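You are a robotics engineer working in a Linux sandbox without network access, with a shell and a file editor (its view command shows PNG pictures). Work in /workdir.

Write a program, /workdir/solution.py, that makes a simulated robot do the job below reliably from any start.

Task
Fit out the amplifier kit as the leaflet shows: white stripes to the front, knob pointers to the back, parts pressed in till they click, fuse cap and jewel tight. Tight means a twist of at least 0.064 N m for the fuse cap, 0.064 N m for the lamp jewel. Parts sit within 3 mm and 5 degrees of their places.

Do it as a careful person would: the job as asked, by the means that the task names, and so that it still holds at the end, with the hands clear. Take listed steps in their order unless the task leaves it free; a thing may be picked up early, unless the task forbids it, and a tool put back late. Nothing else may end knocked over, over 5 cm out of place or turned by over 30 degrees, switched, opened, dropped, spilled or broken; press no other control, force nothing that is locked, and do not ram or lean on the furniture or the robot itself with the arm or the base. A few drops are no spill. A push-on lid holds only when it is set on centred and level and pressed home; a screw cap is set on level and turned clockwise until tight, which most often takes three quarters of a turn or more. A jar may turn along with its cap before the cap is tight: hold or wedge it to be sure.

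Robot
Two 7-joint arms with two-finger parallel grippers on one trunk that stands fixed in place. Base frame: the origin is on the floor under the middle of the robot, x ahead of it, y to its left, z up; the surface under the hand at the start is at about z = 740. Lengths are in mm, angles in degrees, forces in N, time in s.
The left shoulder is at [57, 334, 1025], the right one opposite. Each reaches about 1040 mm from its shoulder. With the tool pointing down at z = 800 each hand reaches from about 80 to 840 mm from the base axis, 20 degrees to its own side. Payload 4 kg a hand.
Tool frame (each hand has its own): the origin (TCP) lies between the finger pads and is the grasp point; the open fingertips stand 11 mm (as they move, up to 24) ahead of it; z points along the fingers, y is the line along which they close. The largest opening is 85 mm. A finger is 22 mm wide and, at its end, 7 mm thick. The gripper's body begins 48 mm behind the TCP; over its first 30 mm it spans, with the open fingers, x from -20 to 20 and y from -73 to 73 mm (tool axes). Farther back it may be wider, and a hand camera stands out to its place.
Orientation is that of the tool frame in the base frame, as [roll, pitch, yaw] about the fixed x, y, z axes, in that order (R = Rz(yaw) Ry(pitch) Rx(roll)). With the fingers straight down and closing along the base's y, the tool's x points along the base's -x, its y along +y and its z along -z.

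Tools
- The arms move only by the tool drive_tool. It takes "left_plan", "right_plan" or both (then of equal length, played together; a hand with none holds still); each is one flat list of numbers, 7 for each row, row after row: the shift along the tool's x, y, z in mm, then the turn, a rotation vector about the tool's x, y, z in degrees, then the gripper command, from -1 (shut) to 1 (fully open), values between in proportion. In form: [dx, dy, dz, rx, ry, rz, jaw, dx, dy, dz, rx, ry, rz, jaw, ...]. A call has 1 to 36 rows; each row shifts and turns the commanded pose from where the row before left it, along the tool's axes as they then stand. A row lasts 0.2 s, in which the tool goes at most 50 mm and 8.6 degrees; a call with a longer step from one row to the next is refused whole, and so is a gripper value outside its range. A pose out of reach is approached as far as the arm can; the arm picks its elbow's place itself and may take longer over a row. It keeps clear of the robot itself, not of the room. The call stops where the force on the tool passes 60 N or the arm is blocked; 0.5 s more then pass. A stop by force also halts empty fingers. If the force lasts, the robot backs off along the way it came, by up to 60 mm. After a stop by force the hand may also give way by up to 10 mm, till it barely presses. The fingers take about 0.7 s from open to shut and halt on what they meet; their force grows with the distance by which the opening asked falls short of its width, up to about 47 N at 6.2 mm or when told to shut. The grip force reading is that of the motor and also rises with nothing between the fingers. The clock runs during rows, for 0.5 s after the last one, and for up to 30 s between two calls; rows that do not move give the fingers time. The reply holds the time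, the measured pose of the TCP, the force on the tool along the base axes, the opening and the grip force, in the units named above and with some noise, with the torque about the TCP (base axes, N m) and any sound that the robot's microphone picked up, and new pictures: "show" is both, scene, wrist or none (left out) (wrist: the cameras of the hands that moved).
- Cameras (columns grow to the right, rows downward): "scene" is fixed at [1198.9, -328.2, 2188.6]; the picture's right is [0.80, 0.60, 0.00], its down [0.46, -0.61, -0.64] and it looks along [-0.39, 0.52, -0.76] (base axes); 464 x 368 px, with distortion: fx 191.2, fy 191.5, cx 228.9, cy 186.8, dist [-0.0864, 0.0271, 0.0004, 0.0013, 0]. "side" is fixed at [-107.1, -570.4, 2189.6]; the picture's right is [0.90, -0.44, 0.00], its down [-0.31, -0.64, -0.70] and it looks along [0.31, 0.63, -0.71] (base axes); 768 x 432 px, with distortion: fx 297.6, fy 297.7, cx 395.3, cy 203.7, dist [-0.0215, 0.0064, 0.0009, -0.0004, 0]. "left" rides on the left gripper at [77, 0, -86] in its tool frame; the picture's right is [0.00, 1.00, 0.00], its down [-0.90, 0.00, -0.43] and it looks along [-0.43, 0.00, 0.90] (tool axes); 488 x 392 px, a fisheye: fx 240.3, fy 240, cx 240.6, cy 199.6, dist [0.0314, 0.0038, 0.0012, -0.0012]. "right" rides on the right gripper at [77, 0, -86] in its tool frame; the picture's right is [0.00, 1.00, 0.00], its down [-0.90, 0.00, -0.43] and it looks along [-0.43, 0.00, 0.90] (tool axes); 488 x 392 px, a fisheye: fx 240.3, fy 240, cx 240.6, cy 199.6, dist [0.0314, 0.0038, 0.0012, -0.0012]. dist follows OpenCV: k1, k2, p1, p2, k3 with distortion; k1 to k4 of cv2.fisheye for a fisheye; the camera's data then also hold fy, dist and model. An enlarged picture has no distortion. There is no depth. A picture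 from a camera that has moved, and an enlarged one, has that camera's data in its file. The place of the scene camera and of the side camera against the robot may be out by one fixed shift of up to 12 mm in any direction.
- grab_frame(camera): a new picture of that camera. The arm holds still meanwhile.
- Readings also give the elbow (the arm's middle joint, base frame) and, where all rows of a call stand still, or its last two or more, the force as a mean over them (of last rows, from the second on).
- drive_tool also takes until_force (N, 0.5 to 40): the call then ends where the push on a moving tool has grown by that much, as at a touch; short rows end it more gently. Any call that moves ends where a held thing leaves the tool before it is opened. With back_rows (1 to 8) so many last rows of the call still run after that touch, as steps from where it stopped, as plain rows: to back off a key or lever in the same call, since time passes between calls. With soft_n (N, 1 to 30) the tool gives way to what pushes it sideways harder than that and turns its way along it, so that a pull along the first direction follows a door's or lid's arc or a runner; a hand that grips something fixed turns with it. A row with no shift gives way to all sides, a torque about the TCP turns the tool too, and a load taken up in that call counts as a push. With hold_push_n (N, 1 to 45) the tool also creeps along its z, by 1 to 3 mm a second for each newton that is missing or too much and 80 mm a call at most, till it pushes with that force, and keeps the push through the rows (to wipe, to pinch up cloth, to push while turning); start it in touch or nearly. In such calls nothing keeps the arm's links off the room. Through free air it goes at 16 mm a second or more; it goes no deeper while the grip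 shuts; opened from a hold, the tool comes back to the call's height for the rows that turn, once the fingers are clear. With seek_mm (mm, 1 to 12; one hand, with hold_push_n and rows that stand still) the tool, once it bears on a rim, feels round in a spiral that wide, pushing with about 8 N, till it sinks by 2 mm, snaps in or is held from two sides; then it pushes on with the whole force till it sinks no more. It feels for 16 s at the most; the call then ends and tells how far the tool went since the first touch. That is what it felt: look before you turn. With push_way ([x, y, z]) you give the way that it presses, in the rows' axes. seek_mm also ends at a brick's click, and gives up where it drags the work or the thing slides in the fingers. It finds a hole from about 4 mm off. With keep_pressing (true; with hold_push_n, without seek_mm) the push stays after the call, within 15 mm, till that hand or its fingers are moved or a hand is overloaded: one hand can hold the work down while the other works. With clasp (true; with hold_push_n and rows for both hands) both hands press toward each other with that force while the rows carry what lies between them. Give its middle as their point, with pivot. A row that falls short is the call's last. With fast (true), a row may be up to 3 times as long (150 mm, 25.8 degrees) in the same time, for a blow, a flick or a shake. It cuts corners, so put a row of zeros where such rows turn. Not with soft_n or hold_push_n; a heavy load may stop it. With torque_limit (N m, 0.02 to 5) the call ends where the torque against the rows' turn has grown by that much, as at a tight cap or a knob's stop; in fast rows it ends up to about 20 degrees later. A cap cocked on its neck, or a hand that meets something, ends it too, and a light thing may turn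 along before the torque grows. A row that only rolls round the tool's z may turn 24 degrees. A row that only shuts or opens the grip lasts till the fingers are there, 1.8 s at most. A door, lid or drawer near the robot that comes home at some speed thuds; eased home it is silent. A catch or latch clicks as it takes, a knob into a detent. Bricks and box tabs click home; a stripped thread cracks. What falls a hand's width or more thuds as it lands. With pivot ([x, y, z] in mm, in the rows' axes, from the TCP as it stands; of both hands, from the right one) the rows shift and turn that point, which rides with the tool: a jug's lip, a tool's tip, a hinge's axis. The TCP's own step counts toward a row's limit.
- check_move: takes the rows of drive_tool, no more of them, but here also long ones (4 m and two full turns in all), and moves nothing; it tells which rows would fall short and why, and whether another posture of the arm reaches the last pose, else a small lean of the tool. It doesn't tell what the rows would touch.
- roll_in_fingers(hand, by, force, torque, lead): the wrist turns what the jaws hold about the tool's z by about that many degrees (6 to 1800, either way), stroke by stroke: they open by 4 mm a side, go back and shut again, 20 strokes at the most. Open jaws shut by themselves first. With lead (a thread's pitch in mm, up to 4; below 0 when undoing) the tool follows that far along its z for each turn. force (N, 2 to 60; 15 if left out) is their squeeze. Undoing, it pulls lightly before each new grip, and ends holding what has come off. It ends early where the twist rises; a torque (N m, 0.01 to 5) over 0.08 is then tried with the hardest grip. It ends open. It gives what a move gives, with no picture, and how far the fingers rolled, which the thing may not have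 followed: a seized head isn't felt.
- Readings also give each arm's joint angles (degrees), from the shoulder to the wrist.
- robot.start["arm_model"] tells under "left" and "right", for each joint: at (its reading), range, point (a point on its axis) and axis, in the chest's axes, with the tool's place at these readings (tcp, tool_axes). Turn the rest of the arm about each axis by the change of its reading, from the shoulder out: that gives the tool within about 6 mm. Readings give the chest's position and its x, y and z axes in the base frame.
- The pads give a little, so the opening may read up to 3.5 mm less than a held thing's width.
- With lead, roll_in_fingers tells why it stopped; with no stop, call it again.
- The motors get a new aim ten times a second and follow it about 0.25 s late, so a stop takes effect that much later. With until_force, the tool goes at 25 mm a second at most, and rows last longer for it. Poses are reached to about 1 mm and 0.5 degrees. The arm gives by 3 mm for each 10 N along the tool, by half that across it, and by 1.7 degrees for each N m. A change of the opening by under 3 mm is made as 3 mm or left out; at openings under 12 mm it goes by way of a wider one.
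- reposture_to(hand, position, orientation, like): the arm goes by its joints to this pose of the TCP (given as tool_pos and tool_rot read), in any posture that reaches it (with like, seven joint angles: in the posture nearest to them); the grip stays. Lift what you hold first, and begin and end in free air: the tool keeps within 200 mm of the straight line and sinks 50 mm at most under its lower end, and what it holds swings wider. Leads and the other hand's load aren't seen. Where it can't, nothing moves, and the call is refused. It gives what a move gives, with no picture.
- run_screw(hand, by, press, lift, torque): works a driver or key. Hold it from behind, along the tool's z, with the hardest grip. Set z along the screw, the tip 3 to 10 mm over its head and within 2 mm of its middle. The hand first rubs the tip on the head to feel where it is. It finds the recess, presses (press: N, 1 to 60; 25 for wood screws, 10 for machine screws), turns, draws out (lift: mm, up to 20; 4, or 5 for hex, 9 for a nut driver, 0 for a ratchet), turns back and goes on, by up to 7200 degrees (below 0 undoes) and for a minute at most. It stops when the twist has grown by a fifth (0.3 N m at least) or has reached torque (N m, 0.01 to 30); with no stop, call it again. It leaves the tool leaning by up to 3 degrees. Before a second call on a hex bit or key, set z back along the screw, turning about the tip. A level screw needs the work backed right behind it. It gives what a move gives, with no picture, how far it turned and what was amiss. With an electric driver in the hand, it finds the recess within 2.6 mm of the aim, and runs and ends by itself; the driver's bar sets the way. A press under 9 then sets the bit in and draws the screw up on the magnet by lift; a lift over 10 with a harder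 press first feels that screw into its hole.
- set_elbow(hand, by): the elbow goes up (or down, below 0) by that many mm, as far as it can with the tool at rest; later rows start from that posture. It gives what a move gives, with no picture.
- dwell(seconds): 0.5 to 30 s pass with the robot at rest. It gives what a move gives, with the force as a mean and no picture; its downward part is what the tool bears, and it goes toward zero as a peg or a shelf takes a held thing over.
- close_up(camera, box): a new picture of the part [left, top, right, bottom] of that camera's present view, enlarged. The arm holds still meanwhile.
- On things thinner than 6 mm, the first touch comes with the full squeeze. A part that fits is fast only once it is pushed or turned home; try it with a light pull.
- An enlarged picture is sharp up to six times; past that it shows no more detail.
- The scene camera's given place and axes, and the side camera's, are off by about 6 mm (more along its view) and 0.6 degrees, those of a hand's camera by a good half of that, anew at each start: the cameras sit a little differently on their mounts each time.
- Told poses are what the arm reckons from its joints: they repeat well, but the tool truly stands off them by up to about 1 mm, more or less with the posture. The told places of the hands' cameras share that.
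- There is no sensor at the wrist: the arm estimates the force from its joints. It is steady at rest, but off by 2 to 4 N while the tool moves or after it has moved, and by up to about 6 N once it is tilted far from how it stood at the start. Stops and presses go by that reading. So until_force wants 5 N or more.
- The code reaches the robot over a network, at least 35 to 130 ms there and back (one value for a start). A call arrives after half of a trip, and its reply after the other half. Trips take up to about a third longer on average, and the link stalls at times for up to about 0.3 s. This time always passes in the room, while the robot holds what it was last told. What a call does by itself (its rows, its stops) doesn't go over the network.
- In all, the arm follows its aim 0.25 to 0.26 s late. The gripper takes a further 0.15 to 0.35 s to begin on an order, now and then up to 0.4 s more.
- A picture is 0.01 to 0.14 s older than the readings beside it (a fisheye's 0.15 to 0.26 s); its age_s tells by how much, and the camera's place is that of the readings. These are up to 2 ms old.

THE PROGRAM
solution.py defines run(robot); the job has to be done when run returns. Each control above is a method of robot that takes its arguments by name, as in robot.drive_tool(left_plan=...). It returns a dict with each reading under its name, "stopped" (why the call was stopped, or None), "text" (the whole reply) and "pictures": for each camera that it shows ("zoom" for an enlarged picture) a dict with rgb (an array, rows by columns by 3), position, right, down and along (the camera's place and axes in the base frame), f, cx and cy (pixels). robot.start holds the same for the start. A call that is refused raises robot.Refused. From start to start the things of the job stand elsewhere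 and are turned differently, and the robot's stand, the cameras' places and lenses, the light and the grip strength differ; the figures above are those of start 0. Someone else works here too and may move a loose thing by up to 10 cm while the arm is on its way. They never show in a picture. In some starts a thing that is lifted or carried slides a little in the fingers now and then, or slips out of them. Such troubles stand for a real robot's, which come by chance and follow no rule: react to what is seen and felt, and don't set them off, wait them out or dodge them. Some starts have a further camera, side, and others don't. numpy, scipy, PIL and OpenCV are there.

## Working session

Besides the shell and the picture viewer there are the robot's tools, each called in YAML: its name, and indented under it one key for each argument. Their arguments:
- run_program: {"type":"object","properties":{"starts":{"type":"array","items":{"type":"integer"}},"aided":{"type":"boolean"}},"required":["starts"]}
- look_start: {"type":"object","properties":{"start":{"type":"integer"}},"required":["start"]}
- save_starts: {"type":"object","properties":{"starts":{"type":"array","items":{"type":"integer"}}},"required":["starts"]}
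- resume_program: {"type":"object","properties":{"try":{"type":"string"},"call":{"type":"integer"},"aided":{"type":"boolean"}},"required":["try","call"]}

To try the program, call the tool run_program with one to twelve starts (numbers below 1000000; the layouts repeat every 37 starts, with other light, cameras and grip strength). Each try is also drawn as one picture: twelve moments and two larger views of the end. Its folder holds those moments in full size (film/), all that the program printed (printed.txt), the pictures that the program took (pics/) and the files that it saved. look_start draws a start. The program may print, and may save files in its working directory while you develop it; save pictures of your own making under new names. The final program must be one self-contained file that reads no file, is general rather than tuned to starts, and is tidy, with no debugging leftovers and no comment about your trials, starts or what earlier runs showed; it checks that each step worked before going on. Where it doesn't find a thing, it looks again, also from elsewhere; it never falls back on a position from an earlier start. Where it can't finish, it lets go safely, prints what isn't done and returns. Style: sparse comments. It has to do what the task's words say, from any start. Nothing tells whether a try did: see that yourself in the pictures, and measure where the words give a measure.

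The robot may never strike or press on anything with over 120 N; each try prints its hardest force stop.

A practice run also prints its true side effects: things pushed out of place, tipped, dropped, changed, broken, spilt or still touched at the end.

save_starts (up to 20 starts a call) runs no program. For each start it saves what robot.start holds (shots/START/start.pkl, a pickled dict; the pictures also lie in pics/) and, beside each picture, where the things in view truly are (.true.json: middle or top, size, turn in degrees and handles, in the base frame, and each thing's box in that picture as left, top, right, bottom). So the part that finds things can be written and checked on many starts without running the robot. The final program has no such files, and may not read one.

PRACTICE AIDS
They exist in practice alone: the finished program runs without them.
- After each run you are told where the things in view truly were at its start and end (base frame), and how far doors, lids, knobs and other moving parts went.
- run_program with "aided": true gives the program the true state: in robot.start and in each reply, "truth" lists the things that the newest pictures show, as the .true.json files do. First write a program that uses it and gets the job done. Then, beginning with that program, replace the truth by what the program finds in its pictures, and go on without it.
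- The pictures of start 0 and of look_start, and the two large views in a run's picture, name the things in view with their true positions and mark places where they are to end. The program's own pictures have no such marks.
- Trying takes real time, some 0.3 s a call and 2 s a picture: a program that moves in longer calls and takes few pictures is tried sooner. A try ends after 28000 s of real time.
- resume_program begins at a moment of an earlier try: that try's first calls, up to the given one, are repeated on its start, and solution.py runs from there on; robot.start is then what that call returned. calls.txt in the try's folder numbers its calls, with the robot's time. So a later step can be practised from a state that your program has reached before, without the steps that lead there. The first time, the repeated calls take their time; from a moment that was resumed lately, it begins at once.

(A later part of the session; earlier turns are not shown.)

run_program:
  starts: [121,127,129,130,136,137,142,145]
  aided: true

```text
start 121: the program ran to its end; ended at 3264 s after 1841 calls; force stops 0; side effects: none; picture: runs/047_start121/film.png
truly, at the start (base frame, mm): amplifier chassis middle [620.0, 5.0, 799.0], turned -6.0 degrees; mains fuse middle [631.0, -232.0, 762.0], turned -80.0 degrees; output valve middle [782.0, 419.0, 795.0], turned -78.0 degrees; output valve middle [764.0, 289.0, 795.0], turned -133.0 degrees; rectifier valve middle [773.0, 354.0, 797.0], turned -48.0 degrees; plug-in capacitor middle [717.0, 428.0, 782.0], turned -113.0 degrees; plug-in capacitor middle [699.0, 298.0, 782.0], turned -68.0 degrees; preamp valve middle [708.0, 363.0, 781.0], turned -148.0 degrees; preamp valve middle [652.0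, 437.0, 781.0], turned -88.0 degrees; preamp valve middle [643.0, 372.0, 781.0], turned -58.0 degrees; preamp valve middle [634.0, 307.0, 781.0], turned -123.0 degrees; valve shield middle [761.0, -209.0, 786.0], turned -80.0 degrees; valve shield middle [772.0, -274.0, 786.0], turned -80.0 degrees; valve shield middle [784.0, -338.0, 786.0], turned -80.0 degrees; valve shield middle [719.0, -350.0, 786.0], turned -80.0 degrees; control knob middle [697.0, -216.0, 755.0], turned -55.0 degrees
truly, at the end (base frame, mm): amplifier chassis middle [620.0, 5.0, 799.0], turned -6.0 degrees; mains fuse middle [459.0, -64.0, 799.0], turned -16.0 degrees; output valve middle [782.0, 419.0, 795.0], turned -78.0 degrees; output valve middle [764.0, 289.0, 795.0], turned -133.0 degrees; rectifier valve middle [773.0, 354.0, 797.0], turned -48.0 degrees; plug-in capacitor middle [460.0, 13.0, 835.0], turned -6.0 degrees; plug-in capacitor middle [779.0, -19.0, 835.0], turned -5.0 degrees; preamp valve middle [590.0, 4.0, 834.0], turned -6.0 degrees; preamp valve middle [650.0, -2.0, 834.0], turned -7.0 degrees; preamp valve middle [530.0, 10.0, 834.0], turned -5.0 degrees; preamp valve middle [709.0, -8.0, 834.0], turned -6.0 degrees; valve shield middle [590.0, 4.0, 836.0], turned 66.0 degrees; valve shield middle [650.0, -2.0, 836.0], turned -90.0 degrees; valve shield middle [709.0, -8.0, 836.0], turned -89.0 degrees; valve shield middle [530.0, 10.0, 836.0], turned -170.0 degrees; control knob middle [703.0, -70.0, 807.0], turned -6.0 degrees
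shield: FORCED lift at [ 719. -351.  851.]
fuse: FORCED lift at [ 631. -231.  817.]
fuse: the right hand was stopped: stopped in row 27 (right hand): the held thing left the tool; the commanded pose is now the measured one
fuse: no grip reaches it
fuse: no grip reaches it
fuse: the fingers closed to 0.0 mm
fuse: no grip reaches it
fuse: no grip reaches it
jewel: FORCED lift at [ 670. -363.  854.]
jewel: none is to be seen
jewel: none is to be seen
jewel: none is to be seen
jewel: none is to be seen
jewel: none is to be seen
jewel: none is to be seen
knob: FORCED transit at [ 707. -162.  967.]
Not done: the rectifier at -72, 64 mm on the chassis
Not done: the output at 0, 64 mm on the chassis
Not done: the output at 72, 64 mm on the chassis
Not done: the fuse at -162, -70 mm on the chassis
Not done: the cap at -162, -70 mm on the chassis
Not done: the jewel at 162, -70 mm on the chassis

start 127: the program ran to its end; ended at 1722 s after 960 calls; force stops 0; side effects: none; picture: runs/047_start127/film.png
truly, at the start (base frame, mm): amplifier chassis middle [546.0, -9.0, 799.0], turned -90.0 degrees; output valve middle [661.0, 380.0, 795.0], turned -70.0 degrees; output valve middle [660.0, 248.0, 795.0], turned -125.0 degrees; rectifier valve middle [661.0, 314.0, 797.0], turned -40.0 degrees; plug-in capacitor middle [595.0, 380.0, 782.0], turned -105.0 degrees; plug-in capacitor middle [594.0, 248.0, 782.0], turned -60.0 degrees; preamp valve middle [595.0, 314.0, 781.0], turned -140.0 degrees; preamp valve middle [529.0, 381.0, 781.0], turned -80.0 degrees; preamp valve middle [529.0, 315.0, 781.0], turned -50.0 degrees; preamp valve middle [528.0, 249.0, 781.0], turned -115.0 degrees; valve shield middle [675.0, -291.0, 786.0], turned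 -90.0 degrees; valve shield middle [675.0, -357.0, 786.0], turned -90.0 degrees; valve shield middle [674.0, -423.0, 786.0], turned -90.0 degrees; valve shield middle [608.0, -423.0, 786.0], turned -90.0 degrees; control knob middle [611.0, -287.0, 755.0], turned -65.0 degrees; control knob middle [621.0, -329.0, 755.0], turned -130.0 degrees
truly, at the end (base frame, mm): amplifier chassis middle [546.0, -9.0, 799.0], turned -90.0 degrees; mains fuse middle [491.0, -294.0, 743.0], turned 69.0 degrees; output valve middle [661.0, 380.0, 795.0], turned -70.0 degrees; output valve middle [660.0, 248.0, 795.0], turned -125.0 degrees; rectifier valve middle [661.0, 314.0, 797.0], turned -40.0 degrees; plug-in capacitor middle [539.0, -169.0, 835.0], turned -91.0 degrees; plug-in capacitor middle [538.0, 151.0, 835.0], turned -91.0 degrees; preamp valve middle [543.0, -99.0, 834.0], turned -91.0 degrees; preamp valve middle [542.0, 21.0, 834.0], turned -90.0 degrees; preamp valve middle [542.0, 81.0, 834.0], turned -91.0 degrees; preamp valve middle [543.0, -39.0, 834.0], turned -90.0 degrees; valve shield middle [543.0, -99.0, 836.0], turned 98.0 degrees; valve shield middle [542.0, 81.0, 836.0], turned 126.0 degrees; valve shield middle [543.0, -39.0, 836.0], turned 91.0 degrees; valve shield middle [542.0, 21.0, 836.0], turned 92.0 degrees; control knob middle [481.0, -99.0, 807.0], turned -88.0 degrees
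shield: FORCED lift at [ 675. -290.  842.]
fuse: FORCED lift at [ 543. -290.  838.]
fuse: the fingers closed to 0.0 mm
fuse: FORCED lift at [ 543. -378.  836.]
fuse: no grip reaches it
fuse: no grip reaches it
fuse: no grip reaches it
fuse: it does not go in
jewel: FORCED transit at [ 516. -314.  965.]
jewel: it is not where it was
knob: it is not where it was
knob: FORCED lift at [ 621. -373.  867.]
Not done: the rectifier at -72, 64 mm on the chassis
Not done: the output at 0, 64 mm on the chassis
Not done: the output at 72, 64 mm on the chassis
Not done: the fuse at -162, -70 mm on the chassis
Not done: the cap at -162, -70 mm on the chassis

start 129: the program ran to its end; ended at 2626 s after 1440 calls; force stops 0; side effects: none; picture: runs/047_start129/film.png
truly, at the start (base frame, mm): amplifier chassis middle [579.0, 146.0, 799.0], turned 173.0 degrees; output valve middle [726.0, 481.0, 795.0], turned -70.0 degrees; output valve middle [726.0, 349.0, 795.0], turned -125.0 degrees; rectifier valve middle [726.0, 415.0, 797.0], turned -40.0 degrees; plug-in capacitor middle [660.0, 481.0, 782.0], turned -105.0 degrees; plug-in capacitor middle [660.0, 349.0, 782.0], turned -60.0 degrees; preamp valve middle [540.0, 351.0, 754.0], turned -10.0 degrees; preamp valve middle [539.0, 490.0, 754.0], turned -6.0 degrees; preamp valve middle [594.0, 415.0, 781.0], turned -50.0 degrees; preamp valve middle [594.0, 349.0, 781.0], turned -115.0 degrees; valve shield middle [720.0, -175.0, 786.0], turned -84.0 degrees; valve shield middle [727.0, -241.0, 786.0], turned -84.0 degrees; valve shield middle [743.0, -315.0, 786.0], turned -4.0 degrees; valve shield middle [668.0, -313.0, 786.0], turned -84.0 degrees; control knob middle [656.0, -178.0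, 755.0], turned -59.0 degrees; control knob middle [670.0, -219.0, 755.0], turned -124.0 degrees
truly, at the end (base frame, mm): amplifier chassis middle [579.0, 146.0, 799.0], turned 173.0 degrees; output valve middle [726.0, 481.0, 795.0], turned -70.0 degrees; output valve middle [726.0, 349.0, 795.0], turned -125.0 degrees; rectifier valve middle [726.0, 415.0, 797.0], turned -40.0 degrees; plug-in capacitor middle [421.0, 173.0, 835.0], turned 174.0 degrees; plug-in capacitor middle [739.0, 134.0, 835.0], turned 173.0 degrees; preamp valve middle [550.0, 153.0, 834.0], turned 173.0 degrees; preamp valve middle [490.0, 160.0, 834.0], turned 173.0 degrees; preamp valve middle [669.0, 139.0, 834.0], turned 173.0 degrees; preamp valve middle [609.0, 146.0, 834.0], turned 174.0 degrees; valve shield middle [550.0, 153.0, 836.0], turned 0.0 degrees; valve shield middle [609.0, 146.0, 836.0], turned 8.0 degrees; valve shield middle [490.0, 160.0, 836.0], turned -66.0 degrees; valve shield middle [669.0, 139.0, 836.0], turned 1.0 degrees; control knob middle [497.0, 222.0, 807.0], turned 173.0 degrees; control knob middle [676.0, 200.0, 807.0], turned 173.0 degrees
shield: FORCED lift at [ 745. -316.  863.]
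fuse: FORCED transit at [667.  -5. 929.]
fuse: no grip reaches it
fuse: no grip reaches it
fuse: no grip reaches it
fuse: no grip reaches it
fuse: no grip reaches it
fuse: no grip reaches it
jewel: FORCED lift at [ 613. -322.  839.]
jewel: none is to be seen
jewel: none is to be seen
jewel: none is to be seen
jewel: none is to be seen
jewel: none is to be seen
jewel: none is to be seen
knob: FORCED lift at [ 635. -232.  837.]
Not done: the rectifier at -72, 64 mm on the chassis
Not done: the output at 0, 64 mm on the chassis
Not done: the output at 72, 64 mm on the chassis
Not done: the fuse at -162, -70 mm on the chassis
Not done: the cap at -162, -70 mm on the chassis
Not done: the jewel at 162, -70 mm on the chassis

start 130: the program ran to its end; ended at 1884 s after 1020 calls; force stops 0; side effects: none; picture: runs/047_start130/film.png
truly, at the start (base frame, mm): amplifier chassis middle [617.0, -47.0, 799.0], turned -24.0 degrees; mains fuse middle [664.0, -320.0, 762.0], turned -97.0 degrees; output valve middle [777.0, 318.0, 795.0], turned -70.0 degrees; output valve middle [777.0, 186.0, 795.0], turned -125.0 degrees; rectifier valve middle [777.0, 252.0, 797.0], turned -40.0 degrees; plug-in capacitor middle [711.0, 319.0, 782.0], turned -105.0 degrees; plug-in capacitor middle [711.0, 187.0, 782.0], turned -60.0 degrees; preamp valve middle [711.0, 253.0, 781.0], turned -140.0 degrees; preamp valve middle [645.0, 319.0, 781.0], turned -80.0 degrees; preamp valve middle [589.0, 232.0, 754.0], turned 0.0 degrees; preamp valve middle [645.0, 187.0, 781.0], turned -115.0 degrees; valve shield middle [795.0, -337.0, 786.0], turned -97.0 degrees; valve shield middle [787.0, -402.0, 786.0], turned -97.0 degrees; valve shield middle [779.0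, -468.0, 786.0], turned -97.0 degrees; valve shield middle [713.0, -459.0, 786.0], turned -97.0 degrees; control knob middle [732.0, -325.0, 755.0], turned -72.0 degrees
truly, at the end (base frame, mm): amplifier chassis middle [617.0, -47.0, 799.0], turned -24.0 degrees; mains fuse middle [441.0, -45.0, 812.0], turned 13.0 degrees; output valve middle [777.0, 318.0, 795.0], turned -70.0 degrees; output valve middle [777.0, 186.0, 795.0], turned -125.0 degrees; rectifier valve middle [777.0, 252.0, 797.0], turned -40.0 degrees; plug-in capacitor middle [760.0, -119.0, 835.0], turned -24.0 degrees; plug-in capacitor middle [468.0, 11.0, 835.0], turned -24.0 degrees; preamp valve middle [588.0, -38.0, 834.0], turned -24.0 degrees; preamp valve middle [533.0, -14.0, 834.0], turned -25.0 degrees; preamp valve middle [698.0, -87.0, 834.0], turned -24.0 degrees; preamp valve middle [643.0, -62.0, 834.0], turned -24.0 degrees; valve shield middle [588.0, -38.0, 836.0], turned 29.0 degrees; valve shield middle [643.0, -62.0, 836.0], turned 39.0 degrees; valve shield middle [698.0, -87.0, 836.0], turned -114.0 degrees; valve shield middle [533.0, -14.0, 836.0], turned 151.0 degrees; control knob middle [618.0, -119.0, 807.0], turned -23.0 degrees
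shield: FORCED lift at [ 779. -468.  873.]
fuse: FORCED lift at [ 664. -320.  827.]
cap: FORCED lift at [ 654. -407.  837.]
jewel: FORCED lift at [ 656. -454.  839.]
knob: FORCED lift at [ 700. -370.  840.]
Not done: the rectifier at -72, 64 mm on the chassis
Not done: the output at 0, 64 mm on the chassis
Not done: the output at 72, 64 mm on the chassis

start 136: the program ran to its end; ended at 1999 s after 1047 calls; force stops 0; side effects: none; picture: runs/047_start136/film.png
truly, at the start (base frame, mm): amplifier chassis middle [560.0, -78.0, 799.0], turned -96.0 degrees; output valve middle [726.0, 331.0, 795.0], turned -70.0 degrees; output valve middle [742.0, 146.0, 758.0], turned 85.0 degrees; rectifier valve middle [726.0, 265.0, 797.0], turned -40.0 degrees; plug-in capacitor middle [660.0, 331.0, 782.0], turned -105.0 degrees; plug-in capacitor middle [660.0, 199.0, 782.0], turned -60.0 degrees; preamp valve middle [660.0, 265.0, 781.0], turned -140.0 degrees; preamp valve middle [594.0, 331.0, 781.0], turned -80.0 degrees; preamp valve middle [658.0, 419.0, 754.0], turned 65.0 degrees; preamp valve middle [594.0, 199.0, 781.0], turned -115.0 degrees; valve shield middle [739.0, -352.0, 786.0], turned -92.0 degrees; valve shield middle [736.0, -418.0, 786.0], turned -92.0 degrees; valve shield middle [733.0, -484.0, 786.0], turned -92.0 degrees; valve shield middle [667.0, -482.0, 786.0], turned -92.0 degrees; control knob middle [675.0, -346.0, 755.0], turned -67.0 degrees; control knob middle [683.0, -388.0, 755.0], turned -132.0 degrees
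truly, at the end (base frame, mm): amplifier chassis middle [560.0, -78.0, 799.0], turned -96.0 degrees; mains fuse middle [598.0, -370.0, 749.0], turned 36.0 degrees; output valve middle [726.0, 331.0, 795.0], turned -70.0 degrees; output valve middle [742.0, 146.0, 758.0], turned 85.0 degrees; rectifier valve middle [726.0, 265.0, 797.0], turned -40.0 degrees; plug-in capacitor middle [536.0, -237.0, 835.0], turned -97.0 degrees; plug-in capacitor middle [569.0, 82.0, 835.0], turned -96.0 degrees; preamp valve middle [559.0, -48.0, 834.0], turned -95.0 degrees; preamp valve middle [566.0, 12.0, 834.0], turned -95.0 degrees; preamp valve middle [547.0, -167.0, 834.0], turned -94.0 degrees; preamp valve middle [553.0, -108.0, 834.0], turned -97.0 degrees; valve shield middle [559.0, -48.0, 836.0], turned 89.0 degrees; valve shield middle [553.0, -108.0, 836.0], turned 88.0 degrees; valve shield middle [547.0, -167.0, 836.0], turned 90.0 degrees; valve shield middle [566.0, 12.0, 836.0], turned 75.0 degrees; control knob middle [498.0, -42.0, 807.0], turned -96.0 degrees
shield: FORCED lift at [ 734. -483.  854.]
fuse: FORCED lift at [ 607. -346.  849.]
fuse: FORCED lift at [ 604. -436.  852.]
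fuse: FORCED lift at [ 694. -389.  856.]
fuse: no grip reaches it
fuse: no grip reaches it
fuse: the fingers closed to 0.0 mm
fuse: no grip reaches it
jewel: FORCED lift at [ 613. -481.  841.]
Not done: the rectifier at -72, 64 mm on the chassis
Not done: the output at 0, 64 mm on the chassis
Not done: the output at 72, 64 mm on the chassis
Not done: the fuse at -162, -70 mm on the chassis
Not done: the cap at -162, -70 mm on the chassis

start 137: the program ran to its end; ended at 2014 s after 1051 calls; force stops 0; side effects: none; picture: runs/047_start137/film.png
truly, at the start (base frame, mm): amplifier chassis middle [610.0, -19.0, 799.0], turned -101.0 degrees; output valve middle [776.0, 381.0, 795.0], turned -70.0 degrees; output valve middle [776.0, 249.0, 795.0], turned -125.0 degrees; rectifier valve middle [776.0, 315.0, 797.0], turned -40.0 degrees; plug-in capacitor middle [710.0, 381.0, 782.0], turned -105.0 degrees; plug-in capacitor middle [710.0, 249.0, 782.0], turned -60.0 degrees; preamp valve middle [710.0, 315.0, 781.0], turned -140.0 degrees; preamp valve middle [644.0, 381.0, 781.0], turned -80.0 degrees; preamp valve middle [583.0, 337.0, 754.0], turned -175.0 degrees; preamp valve middle [644.0, 249.0, 781.0], turned -115.0 degrees; valve shield middle [776.0, -297.0, 786.0], turned -91.0 degrees; valve shield middle [775.0, -363.0, 786.0], turned -91.0 degrees; valve shield middle [775.0, -429.0, 786.0], turned -91.0 degrees; valve shield middle [709.0, -429.0, 786.0], turned -91.0 degrees; control knob middle [712.0, -293.0, 755.0], turned -66.0 degrees; control knob middle [722.0, -335.0, 755.0], turned -131.0 degrees
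truly, at the end (base frame, mm): amplifier chassis middle [610.0, -19.0, 799.0], turned -101.0 degrees; mains fuse middle [643.0, -297.0, 761.0], turned 6.0 degrees; output valve middle [776.0, 381.0, 795.0], turned -70.0 degrees; output valve middle [777.0, 249.0, 795.0], turned -125.0 degrees; rectifier valve middle [776.0, 315.0, 797.0], turned -40.0 degrees; plug-in capacitor middle [572.0, -175.0, 835.0], turned -101.0 degrees; plug-in capacitor middle [632.0, 140.0, 835.0], turned -101.0 degrees; preamp valve middle [611.0, 11.0, 834.0], turned -101.0 degrees; preamp valve middle [623.0, 70.0, 834.0], turned -101.0 degrees; preamp valve middle [589.0, -107.0, 834.0], turned -101.0 degrees; preamp valve middle [600.0, -48.0, 834.0], turned -100.0 degrees; valve shield middle [623.0, 70.0, 836.0], turned -63.0 degrees; valve shield middle [611.0, 11.0, 836.0], turned 73.0 degrees; valve shield middle [600.0, -48.0, 836.0], turned 57.0 degrees; valve shield middle [589.0, -107.0, 836.0], turned -50.0 degrees; control knob middle [562.0, 82.0, 807.0], turned -101.0 degrees
shield: FORCED transit at [ 669. -195.  933.]
fuse: FORCED lift at [ 644. -296.  832.]
fuse: FORCED transit at [ 612. -351.  968.]
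fuse: it is not where it was
fuse: FORCED lift at [ 643. -384.  847.]
fuse: no grip reaches it
fuse: no grip reaches it
fuse: no grip reaches it
jewel: FORCED lift at [ 652. -432.  865.]
Not done: the rectifier at -72, 64 mm on the chassis
Not done: the output at 0, 64 mm on the chassis
Not done: the output at 72, 64 mm on the chassis
Not done: the fuse at -162, -70 mm on the chassis
Not done: the cap at -162, -70 mm on the chassis

start 142: the program ran to its end; ended at 1800 s after 1017 calls; force stops 0; side effects: none; picture: runs/047_start142/film.png
truly, at the start (base frame, mm): amplifier chassis middle [594.0, 86.0, 799.0], turned -81.0 degrees; mains fuse middle [592.0, -192.0, 762.0], turned -91.0 degrees; output valve middle [676.0, 481.0, 795.0], turned -70.0 degrees; output valve middle [676.0, 349.0, 795.0], turned -125.0 degrees; rectifier valve middle [676.0, 415.0, 797.0], turned -40.0 degrees; plug-in capacitor middle [544.0, 569.0, 757.0], turned -126.0 degrees; plug-in capacitor middle [610.0, 349.0, 782.0], turned -60.0 degrees; preamp valve middle [610.0, 415.0, 781.0], turned -140.0 degrees; preamp valve middle [544.0, 481.0, 781.0], turned -80.0 degrees; preamp valve middle [489.0, 450.0, 754.0], turned -14.0 degrees; preamp valve middle [544.0, 349.0, 781.0], turned -115.0 degrees; valve shield middle [724.0, -194.0, 786.0], turned -91.0 degrees; valve shield middle [723.0, -260.0, 786.0], turned -91.0 degrees; valve shield middle [722.0, -326.0, 786.0], turned -91.0 degrees; valve shield middle [656.0, -325.0, 786.0], turned -91.0 degrees; control knob middle [660.0, -189.0, 755.0], turned -66.0 degrees
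truly, at the end (base frame, mm): amplifier chassis middle [594.0, 86.0, 799.0], turned -81.0 degrees; mains fuse middle [500.0, 236.0, 812.0], turned 129.0 degrees; output valve middle [678.0, 480.0, 795.0], turned -70.0 degrees; output valve middle [677.0, 348.0, 795.0], turned -125.0 degrees; rectifier valve middle [678.0, 414.0, 797.0], turned -40.0 degrees; plug-in capacitor middle [609.0, -73.0, 835.0], turned -81.0 degrees; plug-in capacitor middle [562.0, 243.0, 835.0], turned -81.0 degrees; preamp valve middle [576.0, 175.0, 834.0], turned -81.0 degrees; preamp valve middle [585.0, 115.0, 834.0], turned -82.0 degrees; preamp valve middle [603.0, -3.0, 834.0], turned -83.0 degrees; preamp valve middle [594.0, 56.0, 834.0], turned -80.0 degrees; valve shield middle [603.0, -3.0, 836.0], turned 101.0 degrees; valve shield middle [585.0, 115.0, 836.0], turned -148.0 degrees; valve shield middle [594.0, 56.0, 836.0], turned 107.0 degrees; valve shield middle [576.0, 175.0, 836.0], turned 138.0 degrees; control knob middle [542.0, -13.0, 807.0], turned -81.0 degrees
capacitor: it is not where it was
shield: FORCED lift at [ 722. -326.  849.]
fuse: FORCED lift at [ 592. -191.  847.]
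cap: FORCED lift at [ 590. -279.  840.]
jewel: FORCED lift at [ 600. -325.  856.]
knob: FORCED lift at [ 674. -230.  859.]
Not done: the rectifier at -72, 64 mm on the chassis
Not done: the output at 0, 64 mm on the chassis
Not done: the output at 72, 64 mm on the chassis

start 145: the program ran to its end; ended at 2192 s after 1282 calls; force stops 0; side effects: none; picture: runs/047_start145/film.png
truly, at the start (base frame, mm): amplifier chassis middle [527.0, 51.0, 799.0], turned 174.0 degrees; output valve middle [685.0, 361.0, 795.0], turned -77.0 degrees; output valve middle [668.0, 230.0, 795.0], turned -132.0 degrees; rectifier valve middle [676.0, 296.0, 797.0], turned -47.0 degrees; plug-in capacitor middle [619.0, 370.0, 782.0], turned -112.0 degrees; plug-in capacitor middle [602.0, 239.0, 782.0], turned -67.0 degrees; preamp valve middle [611.0, 304.0, 781.0], turned -147.0 degrees; preamp valve middle [554.0, 378.0, 781.0], turned -87.0 degrees; preamp valve middle [545.0, 313.0, 781.0], turned -57.0 degrees; preamp valve middle [537.0, 247.0, 781.0], turned -122.0 degrees; valve shield middle [709.0, -262.0, 786.0], turned -96.0 degrees; valve shield middle [702.0, -328.0, 786.0], turned -96.0 degrees; valve shield middle [696.0, -393.0, 786.0], turned -96.0 degrees; valve shield middle [630.0, -387.0, 786.0], turned -96.0 degrees; control knob middle [646.0, -252.0, 755.0], turned -71.0 degrees; control knob middle [652.0, -294.0, 755.0], turned -136.0 degrees
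truly, at the end (base frame, mm): amplifier chassis middle [527.0, 51.0, 799.0], turned 174.0 degrees; output valve middle [685.0, 361.0, 795.0], turned -77.0 degrees; output valve middle [668.0, 230.0, 795.0], turned -132.0 degrees; rectifier valve middle [676.0, 296.0, 797.0], turned -47.0 degrees; plug-in capacitor middle [368.0, 77.0, 835.0], turned 173.0 degrees; plug-in capacitor middle [686.0, 42.0, 835.0], turned 173.0 degrees; preamp valve middle [557.0, 52.0, 834.0], turned 175.0 degrees; preamp valve middle [497.0, 58.0, 834.0], turned 174.0 degrees; preamp valve middle [616.0, 45.0, 834.0], turned 175.0 degrees; preamp valve middle [438.0, 65.0, 834.0], turned 174.0 degrees; valve shield middle [497.0, 58.0, 836.0], turned -12.0 degrees; valve shield middle [557.0, 52.0, 836.0], turned -7.0 degrees; valve shield middle [616.0, 45.0, 836.0], turned 34.0 degrees; valve shield middle [438.0, 65.0, 836.0], turned -12.0 degrees; control knob middle [444.0, 127.0, 807.0], turned 173.0 degrees; control knob middle [504.0, 120.0, 807.0], turned 173.0 degrees
shield: FORCED lift at [ 703. -328.  851.]
fuse: FORCED lift at [ 577. -249.  842.]
cap: FORCED lift at [ 569. -337.  827.]
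jewel: FORCED lift at [ 576. -383.  851.]
jewel: none is to be seen
jewel: none is to be seen
jewel: none is to be seen
jewel: none is to be seen
jewel: none is to be seen
jewel: none is to be seen
knob: it is not where it was
knob: FORCED lift at [ 656. -294.  863.]
Not done: the rectifier at -72, 64 mm on the chassis
Not done: the output at 0, 64 mm on the chassis
Not done: the output at 72, 64 mm on the chassis
Not done: the jewel at 162, -70 mm on the chassis
```

```bash
cd /workdir; ls runs | tail -12; grep -c EXC runs/047_*/log.txt; wc -l src/*.py; cat dev/build.sh
```

```text
044_start132
044_start135
045_start112
046_start112
047_start121
047_start127
047_start129
047_start130
047_start136
047_start137
047_start142
047_start145
runs/047_start121/log.txt:0
runs/047_start127/log.txt:0
runs/047_start129/log.txt:0
runs/047_start130/log.txt:0
runs/047_start136/log.txt:0
runs/047_start137/log.txt:0
runs/047_start142/log.txt:0
runs/047_start145/log.txt:0
  116 src/a_base.py
  262 src/b_vision.py
  427 src/c_find.py
  336 src/d_arm.py
  193 src/e_plan.py
  237 src/f_eyes.py
  375 src/g_job.py
 1946 total
#!/bin/bash
cd /workdir; cat src/[a-y]_*.py > dev/main.py
if [ "$1" == "final" ]; then
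python - <<'PY'
import re
s=open('/workdir/dev/main.py').read()
s=s.replace("\n    def log(self, *args):\n        pass\n","")
s=re.sub(r"^ *self(\.job)?\.log\(.*\n","",s,flags=re.M)
open('/workdir/solution.py','w').write(s)
PY
else cat dev/main.py ${1:+dev/$1} > solution.py; fi
```

```bash
cd /workdir; cat src/a_base.py src/b_vision.py
```

```text
"""Fits out the amplifier kit: finds the parts with the hand cameras and seats them in the leaflet's order."""
from collections import Counter
from contextlib import suppress
from dataclasses import dataclass, replace
from functools import cached_property, lru_cache
from itertools import product

import cv2
import numpy as np
from scipy.optimize import least_squares
from scipy.spatial.transform import Rotation
from scipy.stats import theilslopes

UP = np.array([0., 0., 1.])
TABLE, TRAY_FLOOR, TRAY_RIM, BLOCK_TOP, STAND_TOP, DECK, SOCKET_TOP = 740., 746., 750., 757.5, 762., 796., 811.
BOARD, PITCH, RIM, SPIGOT = 100., 66., 6., 12.
HALVES = dict(chassis=np.array([200., 100.]), block=BOARD, tray=BOARD)


@dataclass
class Kind:
    """A part as a solid of revolution, with heights counted from its lower end."""
    walls: list         # (from height, radius, to height, radius, colour)
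    face: tuple         # colour of the top, its dome's height and radius, radius of a ring on it
    clear: float        # how well its outline agrees with a clear picture of it
    grips: tuple        # heights at which it can be held, the best first
    width: float        # between the fingers
    lowest: float       # height that a fingertip has to stay above
    rim: float          # height at which its lower end meets its place
    seat: float         # height of its lower end when home
    count: int = 1
    plug: bool = False
    keyed: bool = False

    @property
    def length(self):
        return self.walls[-1][2] + self.face[1]

    @property
    def short(self):
        return self.length < 40

    @property
    def radius(self):
        return max(max(w[1], w[3]) for w in self.walls)

    @property
    def rest(self):
        """Lying on a level surface: the height of its middle, and the slope of its axis."""
        middle, points = self.length / 2, [w[k:k + 2] for w in self.walls for k in (0, 2)]
        return max((r0 + (r1 - r0) * (middle - z0) / (z1 - z0), (r1 - r0) / (z1 - z0))
                   for (z0, r0), (z1, r1) in product(points, points) if z0 < middle < z1)


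KINDS = {
    'rectifier': Kind([(12, 16, 37.5, 16, 'orange'), (37.5, 14.5, 67, 21.5, 'glass'), (67, 21.5, 84, 14.5, 'glass'),
                       (84, 14.5, 94, 14.5, 'glass')],
                      ('metal', 10, 14.2, 0), 0.47, (68, 75, 60, 30), 43, 40, 811, 797.8, 1, True, True),
    'output': Kind([(12, 16, 37.5, 16, 'black'), (37.5, 18.5, 89, 18.5, 'glass')],
                   ('metal', 9.5, 18, 0), 0.36, (70, 82, 55, 42), 37, 40, 811, 797.8, 2, True, True),
    'capacitor': Kind([(12, 16.5, 24, 16.5, 'black'), (24, 16.5, 74, 16.5, 'green')],
                      ('metal', 0, 0, 13), 0.45, (55, 66, 42, 30), 33, 26, 811, 797.8, 2, True, True),
    'preamp': Kind([(12, 14.5, 31.5, 14.5, 'red'), (31.5, 13.5, 63, 13.5, 'glass')],
                   ('metal', 9, 13, 0), 0.45, (50, 59, 42, 30), 27, 33, 811, 797.8, 4, True, True),
    'shield': Kind([(0, 18.5, 80, 18.5, 'metal')], ('metal', 0, 0, 8), 0.5, (64, 72, 48, 32, 18), 37, 30, 811, 796, 4),
    'fuse': Kind([(0, 3.15, 6, 3.15, 'metal'), (6, 3, 26, 3, 'glass'), (26, 3.15, 32, 2.9, 'metal')],
                 ('metal', 0, 0, 0), 0.35, (27,), 6.3, 17.5, 812, 796),
    'cap': Kind([(0, 11.5, 35.5, 11.5, 'black')], ('black', 0, 0, 0), 0.45, (27, 18), 23, 12, 812, 799),
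    'jewel': Kind([(0, 12, 14, 12, None)], ('red', 6, 9.5, 0), 0.6, (10,), 24, 1.5, 803, 799),
    'knob': Kind([(0, 13, 3, 13, 'cream'), (3, 9.7, 18, 9.7, 'cream')],
                 ('cream', 0, 0, 0), 0.55, (13,), 19.3, 3.8, 810, 798, 4, keyed=True),
}

# Places in the chassis frame (x along it, y to its back), grouped as the leaflet's steps.
STEPS = [
    [('rectifier', -72, 64), ('output', 0, 64), ('output', 72, 64)],
    [('capacitor', -160, -8), ('capacitor', 160, -8)],
    [('preamp', x, -4) for x in (-90, -30, 30, 90)],
    [('shield', x, -4) for x in (-90, -30, 30, 90)],
    [('fuse', -162, -70)],
    [('cap', -162, -70), ('jewel', 162, -70)],
    [('knob', x, -66) for x in (-90, -30, 30, 90)],
]
PLACES = [place for step in STEPS for place in step]
PRESSED, SCREWED = ('rectifier', 'output', 'capacitor', 'preamp', 'shield', 'knob'), ('cap', 'jewel')
COVERS = {'shield': 'preamp', 'cap': 'fuse'}
SOCKETS = np.array([place[1:] for step in STEPS[:3] for place in step], float)


def rot(axis, degrees):
    return Rotation.from_rotvec(np.multiply.outer(degrees, axis), degrees=True).as_matrix()


def unit(v):
    return v / (np.linalg.norm(v, axis=-1, keepdims=True) + 1e-9)


def heading(degrees):
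    a = np.radians(degrees)
    return np.stack([np.cos(a), np.sin(a), 0 * a], -1)


def bearing(v):
    return np.degrees(np.arctan2(v[..., 1], v[..., 0]))


def wrap(degrees):
    return (degrees + 180) % 360 - 180


def grid(*axes):
    return np.stack(np.meshgrid(*axes, indexing='ij'), -1).reshape(-1, len(axes)).astype(float)


def ramp(x, zero, one):
    return np.clip((x - zero) / (one - zero), 0, 1)


# ---------------------------------------------------------------- pictures

BINS = 8
COLOURS = ['red', 'orange', 'green', 'black', 'cream', 'metal', 'wood', 'blue', 'mat', 'ground']
MAT_HUE = np.array([0., -0.23])


class Camera:
    """What is learnt about a hand camera."""

    def __init__(self):
        self.fix = np.zeros(6)       # how it sits on its mount, in mm and degrees
        self.offset = np.zeros(3)    # how far its arm stands off the told poses
        self.cast = np.zeros(2)      # its colour cast

    def balance(self, views):
        """Takes the commonest greenish hue in the pictures for the mat's."""
        hues = np.concatenate([view.hues()[0][::6, ::6].reshape(-1, 2) for view in views])
        hue = MAT_HUE
        for _ in range(10):
            hue = np.average(hues, 0, np.exp(-((hues - hue) ** 2).sum(1) / 0.005) + 1e-12)
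        self.cast = self.cast + hue - MAT_HUE


class View:
    """An undistorted picture with its camera."""

    def __init__(self, picture, camera):
        self.picture, self.camera, self.rgb, self.f = picture, camera, picture['rgb'], picture['f']
        self.centre = np.array([picture['cx'], picture['cy']]) - 0.5
        self.correct()

    def correct(self):
        u, _, v = np.linalg.svd(np.stack([self.picture[k] for k in ('right', 'down', 'along')], 1))
        self.eye = self.picture['position'] + self.camera.offset + u @ v @ self.camera.fix[:3]
        self.axes = u @ v @ Rotation.from_rotvec(self.camera.fix[3:], degrees=True).as_matrix()

    def project(self, points):
        c = (points - self.eye) @ self.axes
        return self.centre + self.f * c[..., :2] / np.maximum(c[..., 2:], 1)

    def sees(self, points, border=0):
        uv = self.project(points)
        return ((uv >= border) & (uv <= np.array(self.rgb.shape[1::-1]) - 1 - border)).all(-1)

    def sample(self, points, image=None):
        uv = self.project(points).astype(np.float32)
        return cv2.remap(self.rgb if image is None else image, uv[..., 0], uv[..., 1], cv2.INTER_LINEAR)

    def plan(self, middle, half, step, yaw=0., image=None):
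        """The picture as seen on the level plane through `middle`; columns run along x, rows along y."""
        g = np.arange(-half, half + step / 2, step)
        return self.sample(middle + g[None, :, None] * heading(yaw) + g[:, None, None] * heading(yaw + 90), image)

    def logs(self, floor):
        return np.log(cv2.GaussianBlur(self.rgb.astype(np.float32), (0, 0), 1.1) + floor)

    def hues(self):
        logs = self.logs(6)
        return logs[..., ::2] - logs[..., 1:2] - self.camera.cast.astype(np.float32), logs

    @cached_property
    def colours(self):
        hues, logs = self.hues()
        u, v = hues.transpose(2, 0, 1)
        light = logs[..., 1] - np.clip(np.percentile(logs[::4, ::4, 1], 65), np.log(60), np.log(110))

        def near(u0, v0, du, dv):
            return ramp(np.hypot((u - u0) / du, (v - v0) / dv), 1.6, 0.8)
        maps = dict(red=ramp(u, 0.5, 0.75) * ramp(v, -0.85, -0.65),
                    orange=ramp(u, 0.3, 0.42) * ramp(v, -0.65, -0.85),
                    green=ramp(u, -0.1, -0.25) * ramp(v, -0.27, -0.4),
                    black=ramp(light, -0.2, -0.55) * ramp(np.hypot(u - 0.12, v + 0.25), 0.48, 0.33),
                    cream=near(0.15, -0.36, 0.1, 0.12) * ramp(light, -0.5, 0.1),
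                    metal=near(0.12, -0.17, 0.09, 0.13) * ramp(light, -1.1, -0.7),
                    wood=near(0.33, -0.58, 0.15, 0.2),
                    blue=ramp(v - u, -0.1, 0.1),
                    mat=near(*MAT_HUE, 0.07, 0.09))
        maps['ground'] = np.maximum(maps['mat'], maps['wood'])
        return (1 + 254 * np.array([maps[c] for c in COLOURS])).astype(np.uint8)

    @cached_property
    def edges(self):
        strength, angle = thin_edges(self.logs(25))
        return [(255 * strength * ramp(np.cos(2 * angle - 2 * np.pi * b / BINS), 0.45, 0.87)).astype(np.uint8)
                for b in range(BINS)]

    @lru_cache(20)
    def evidence(self, spread):
        """Maps of edges by direction, widened by `spread` pixels, then of colours; 0 only on the border."""
        disc = cv2.getStructuringElement(cv2.MORPH_ELLIPSE, (2 * spread + 1,) * 2)
        maps = [cv2.GaussianBlur(cv2.dilate(edge, disc), (0, 0), 0.3 + 0.45 * spread) for edge in self.edges]
        clutter = [cv2.blur(maps[b - BINS // 2], (2 * spread + 7,) * 2) for b in range(BINS)]
        maps = np.concatenate([[cv2.max(cv2.addWeighted(a, 1, b, -0.7, 0), 1) for a, b in zip(maps, clutter)],
                               self.colours])
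        maps[:, [0, -1]] = maps[:, :, [0, -1]] = 0
        return maps

    def edge_maps(self, point, along):
        d = self.project(point + along) - self.project(point)
        return np.round(np.arctan2(d[..., 0], -d[..., 1]) * BINS / np.pi).astype(int) % BINS


def thin_edges(logs):
    gx, gy = cv2.Sobel(logs, -1, 1, 0, scale=1 / 8), cv2.Sobel(logs, -1, 0, 1, scale=1 / 8)
    xx, yy, xy = (gx * gx).sum(-1), (gy * gy).sum(-1), (gx * gy).sum(-1)
    angle = 0.5 * np.arctan2(2 * xy, xx - yy)
    size = np.sqrt(0.5 * (xx + yy + np.hypot(xx - yy, 2 * xy)))
    y, x = np.indices(size.shape, np.float32)
    crest = np.ones(size.shape, bool)
    for s in (-1, 1):
        crest &= size >= cv2.remap(size, x + s * np.cos(angle), y + s * np.sin(angle), cv2.INTER_LINEAR)
    noise = max(np.percentile(size, 25), 0.002)
    return crest * ramp(size, 2.5 * noise, 2.5 * noise + 0.035) ** 0.7, angle


# ---------------------------------------------------------------- outlines of the parts

def marks_of(kind):
    """Rows of (height, radius, angle, slope, role, weight, map); the roles are named in `outline`."""
    rows, rings = [], {}
    for z0, r0, z1, r1, colour in kind.walls:
        trust = 0.6 if colour == 'glass' else 1
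        n = int(np.clip((z1 - z0) / 5, 1, 8))
        for t, s in grid((np.arange(n) + 0.5) / n, (-1, 1)):
            rows.append((z0 + t * (z1 - z0), r0 + t * (r1 - r0), s, (r1 - r0) / (z1 - z0), 0, trust * (z1 - z0) / n, 0))
        if colour != 'glass':
            rings.update({(z0, round(r0)): r0, (z1, round(r1)): r1})
        if colour in COLOURS:
            rows += [(z0 + t * (z1 - z0), r0, a, 0, 3, (z1 - z0) * r0 / 3, BINS + COLOURS.index(colour))
                     for t in (0.25, 0.75) for a in (-0.7, 0.3, 0.7)]
    colour, height, radius, ring = kind.face
    top, wide = kind.walls[-1][2:4]
    if height:
        if colour != 'metal':
            rings[top, round(radius)] = radius
        rows += [(top, radius, a, 0, 2, radius * np.pi / 10, 0) for a in np.arange(20) * np.pi / 10]
    if ring:
        rings[top, round(ring)] = ring
    for (z, _), r in rings.items():
        rows += [(z, r, a, 0, 1, r * np.pi / 8, 0) for a in np.arange(16) * np.pi / 8]
    r = 0.5 * (ring + wide) if 0 < ring < wide / 2 else 0.5 * (radius or wide)
    rows += [(top + 0.85 * height, r, a, np.inf, 3, wide ** 2 / (16 if colour == 'metal' else 4),
              BINS + COLOURS.index(colour)) for a in (0.4, 2, 3.5, 5.1)]
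    rows += [(t * kind.length, kind.radius + 4, s, 0, 4, 1, BINS + COLOURS.index('ground'))
             for t, s in grid((0.15, 0.5, 0.85), (-1, 1))]
    return np.array(rows).T


MARKS = {name: marks_of(kind) for name, kind in KINDS.items()}


def outline(name, view, foot, axis):
    """For each pose, the part's marks in space with their evidence maps and weights."""
    kind = KINDS[name]
    z, r, angle, slope, role, length, layer = MARKS[name]
    flank, _, dome, paint, ground = (role == k for k in range(5))
    on_top = np.isinf(slope)
    slope = np.where(on_top, 0, slope)
    high = ((view.eye - foot) * axis).sum(-1, keepdims=True)
    out = view.eye - foot - high * axis
    far = np.linalg.norm(out, axis=-1, keepdims=True) + 1e-6
    frame = np.stack([out / far, np.cross(axis, out / far), axis], 1)

    graze = (r + slope * (high - z)) / far
    phi = np.where(flank | ground, angle * np.arccos(np.clip(graze, -1, 1)), angle)
    shown = ~flank | (abs(graze) < 1)
    c, s, one = np.cos(phi), np.sin(phi), np.ones_like(phi)
    point = np.stack([r * c, r * s, z * one], -1)
    along = np.where(flank[:, None], np.stack([slope * c, slope * s, one], -1), np.stack([-s, c, 0 * one], -1))
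    solids = [(w[0], w[2], min(w[1], w[3]) * (0.75 if w[4] == 'glass' else 1)) for w in kind.walls]
    if kind.face[1]:
        _, height, radius, _ = kind.face
        top = kind.walls[-1][2]
        lean = np.arctan2(far, (high - top) * radius / height)
        c, s = c[:, dome], s[:, dome]
        point[:, dome] = np.stack([radius * c * np.cos(lean), radius * s, top - height * c * np.sin(lean)], -1)
        along[:, dome] = unit(np.stack([-radius * s * np.cos(lean), radius * c, height * s * np.sin(lean)], -1))
        shown[:, dome] = c < 1.3 * np.cos(lean) ** 4
        solids.append((top, top + 0.55 * height, 0.8 * radius))

    ray = np.stack([far, 0 * far, high], -1) - point
    nearest = -(point[..., :2] * ray[..., :2]).sum(-1) / ((ray[..., :2] ** 2).sum(-1) + 1e-9)
    rise = np.where(abs(ray[..., 2]) < 1e-3, 1e-3, ray[..., 2])
    for z0, z1, radius in solids:
        a, b = (z0 + 0.3 - point[..., 2]) / rise, (z1 - 0.3 - point[..., 2]) / rise
        a, b = np.maximum(np.minimum(a, b), 0), np.maximum(a, b)
        t = np.clip(nearest, a, b)
        shown &= (b <= a) | (np.hypot(*(point[..., i] + t * ray[..., i] for i in (0, 1))) > radius - 0.3)

    ray = unit(ray)
    facing = np.where(on_top, ray[..., 2], (ray[..., :2] * unit(point[..., :2])).sum(-1))
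    mirror = ~on_top & (layer == BINS + COLOURS.index('metal'))
    facing = np.where(mirror, ramp(facing, 0.6, 0.9), facing)
    weight = shown * length * np.where(paint, np.maximum(facing, 0), np.linalg.norm(np.cross(along, ray), axis=-1))
    for chosen in (role < 3, paint, ground):
        weight[:, chosen] /= weight[:, chosen].sum(1, keepdims=True) + 1e-6
    point = foot[:, None] + point @ frame
    layer = np.where(role < 3, view.edge_maps(point, along @ frame), layer.astype(int))
    return point, layer, weight[..., None] * np.stack([role < 3, paint, ground], -1)


def border(half, height, layer, weight, centre=(0, 0), count=8):
    """Marks along a level rectangle, as rows of (x, y, height, direction, map, weight); map -1 is an edge."""
    layer = BINS + COLOURS.index(layer) if layer else -1
    half, rows = np.broadcast_to(half, 2), []
    for t, s in grid((np.arange(count) + 0.5) * 2 / count - 1, (-1, 1)):
        rows += [(t * half[0], s * half[1], 0), (s * half[0], t * half[1], 90)]
    return [(centre[0] + x, centre[1] + y, height, a, layer, weight / len(rows)) for x, y, a in rows]


PATTERNS = {name: np.array(rows).T for name, rows in dict(
    chassis=border((200, 100), DECK, None, 1, count=6) + border((190, 92), DECK, 'blue', 0.7, count=4)
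    + border((110, 34), DECK, 'blue', 0.3, count=2)
    + [mark for x in (-160, 160) for mark in border((25, 12), 858, 'black', 0.25, (x, 70), 1)]
    + [mark for x, y in SOCKETS for mark in border(12, SOCKET_TOP, 'cream', 1 / 9, (x, y), 1)[:2]],
    block=border(BOARD, BLOCK_TOP, None, 1) + border(BOARD - 6, BLOCK_TOP, 'wood', 1, count=5)
    + border(BOARD + 12, TABLE, 'mat', 1, count=5),
    tray=border(BOARD, TRAY_RIM, None, 0.5) + border(BOARD - RIM, TRAY_RIM, None, 0.5)
    + border(BOARD - 6, TRAY_RIM, 'wood', 1, count=5) + border(BOARD + 12, TABLE, 'mat', 1, count=5),
    stand=border(12, STAND_TOP, None, 1, count=5) + border(8, STAND_TOP, 'wood', 1, count=1)
    + border(18, TRAY_FLOOR, 'ground', 1, count=1),
).items()}


def pattern(name, view, origin, axis):
    """As `outline`, for the chassis and the boards; `axis` is their x."""
    x, y, z, angle, layer, weight = PATTERNS[name]
    frame = np.stack([axis, np.cross(UP, axis), np.broadcast_to(UP, axis.shape)], 1)
    point = origin[:, None] + np.stack([x, y, z], -1) @ frame
    main = np.isin(layer - BINS, [COLOURS.index('wood'), COLOURS.index('blue')])
    groups = np.stack([layer < 0, main, (layer >= 0) & ~main], -1)
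    layer = np.where(layer < 0, view.edge_maps(point, heading(angle) @ frame), layer.astype(int))
    return point, layer, np.broadcast_to(weight[:, None] * groups, (*layer.shape, 3))


def agreement(name, views, foot, axis, shifts, spread):
    """How well edges, colours and surroundings bear out the thing at each pose and shift, about 1 for a clear part."""
    total, seen = np.zeros((2, len(foot), len(shifts), 3), np.float32)
    for view in views:
        if name in KINDS:
            near = view.sees(foot + axis * KINDS[name].length / 2, -20)
        else:
            near = view.sees(foot + UP * TABLE, -150)
        if not near.any():
            continue
        point, layer, weight = (outline if name in KINDS else pattern)(name, view, foot[near], axis[near])
        a, b = ((point - view.eye) @ view.axes).astype(np.float32), (shifts @ view.axes).astype(np.float32)
        maps = view.evidence(max(1, round(spread * view.f / max(a[..., 2].mean(), 60))))
        _, rows, columns = maps.shape
        x, y, depth = (a[:, None, :, i] + b[None, :, None, i] for i in range(3))
        scale = np.float32(view.f) / np.maximum(depth, 1)
        x = np.clip(x * scale + np.float32(view.centre[0] + 0.5), 0, columns - 1).astype(np.int32)
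        y = np.clip(y * scale + np.float32(view.centre[1] + 0.5), 0, rows - 1).astype(np.int32)
        found = maps.ravel()[(layer * rows * columns).astype(np.int32)[:, None] + y * columns + x]
        weight = weight.astype(np.float32)
        total[near] += found @ weight / 255
        seen[near] += (found > 0) @ weight
    edges, colours, surroundings = np.moveaxis(total / np.maximum(seen, 1), -1, 0)
    return edges * (0.35 + 0.65 * colours) * (0.6 + 0.4 * surroundings) / (KINDS[name].clear if name in KINDS else 0.42)
```

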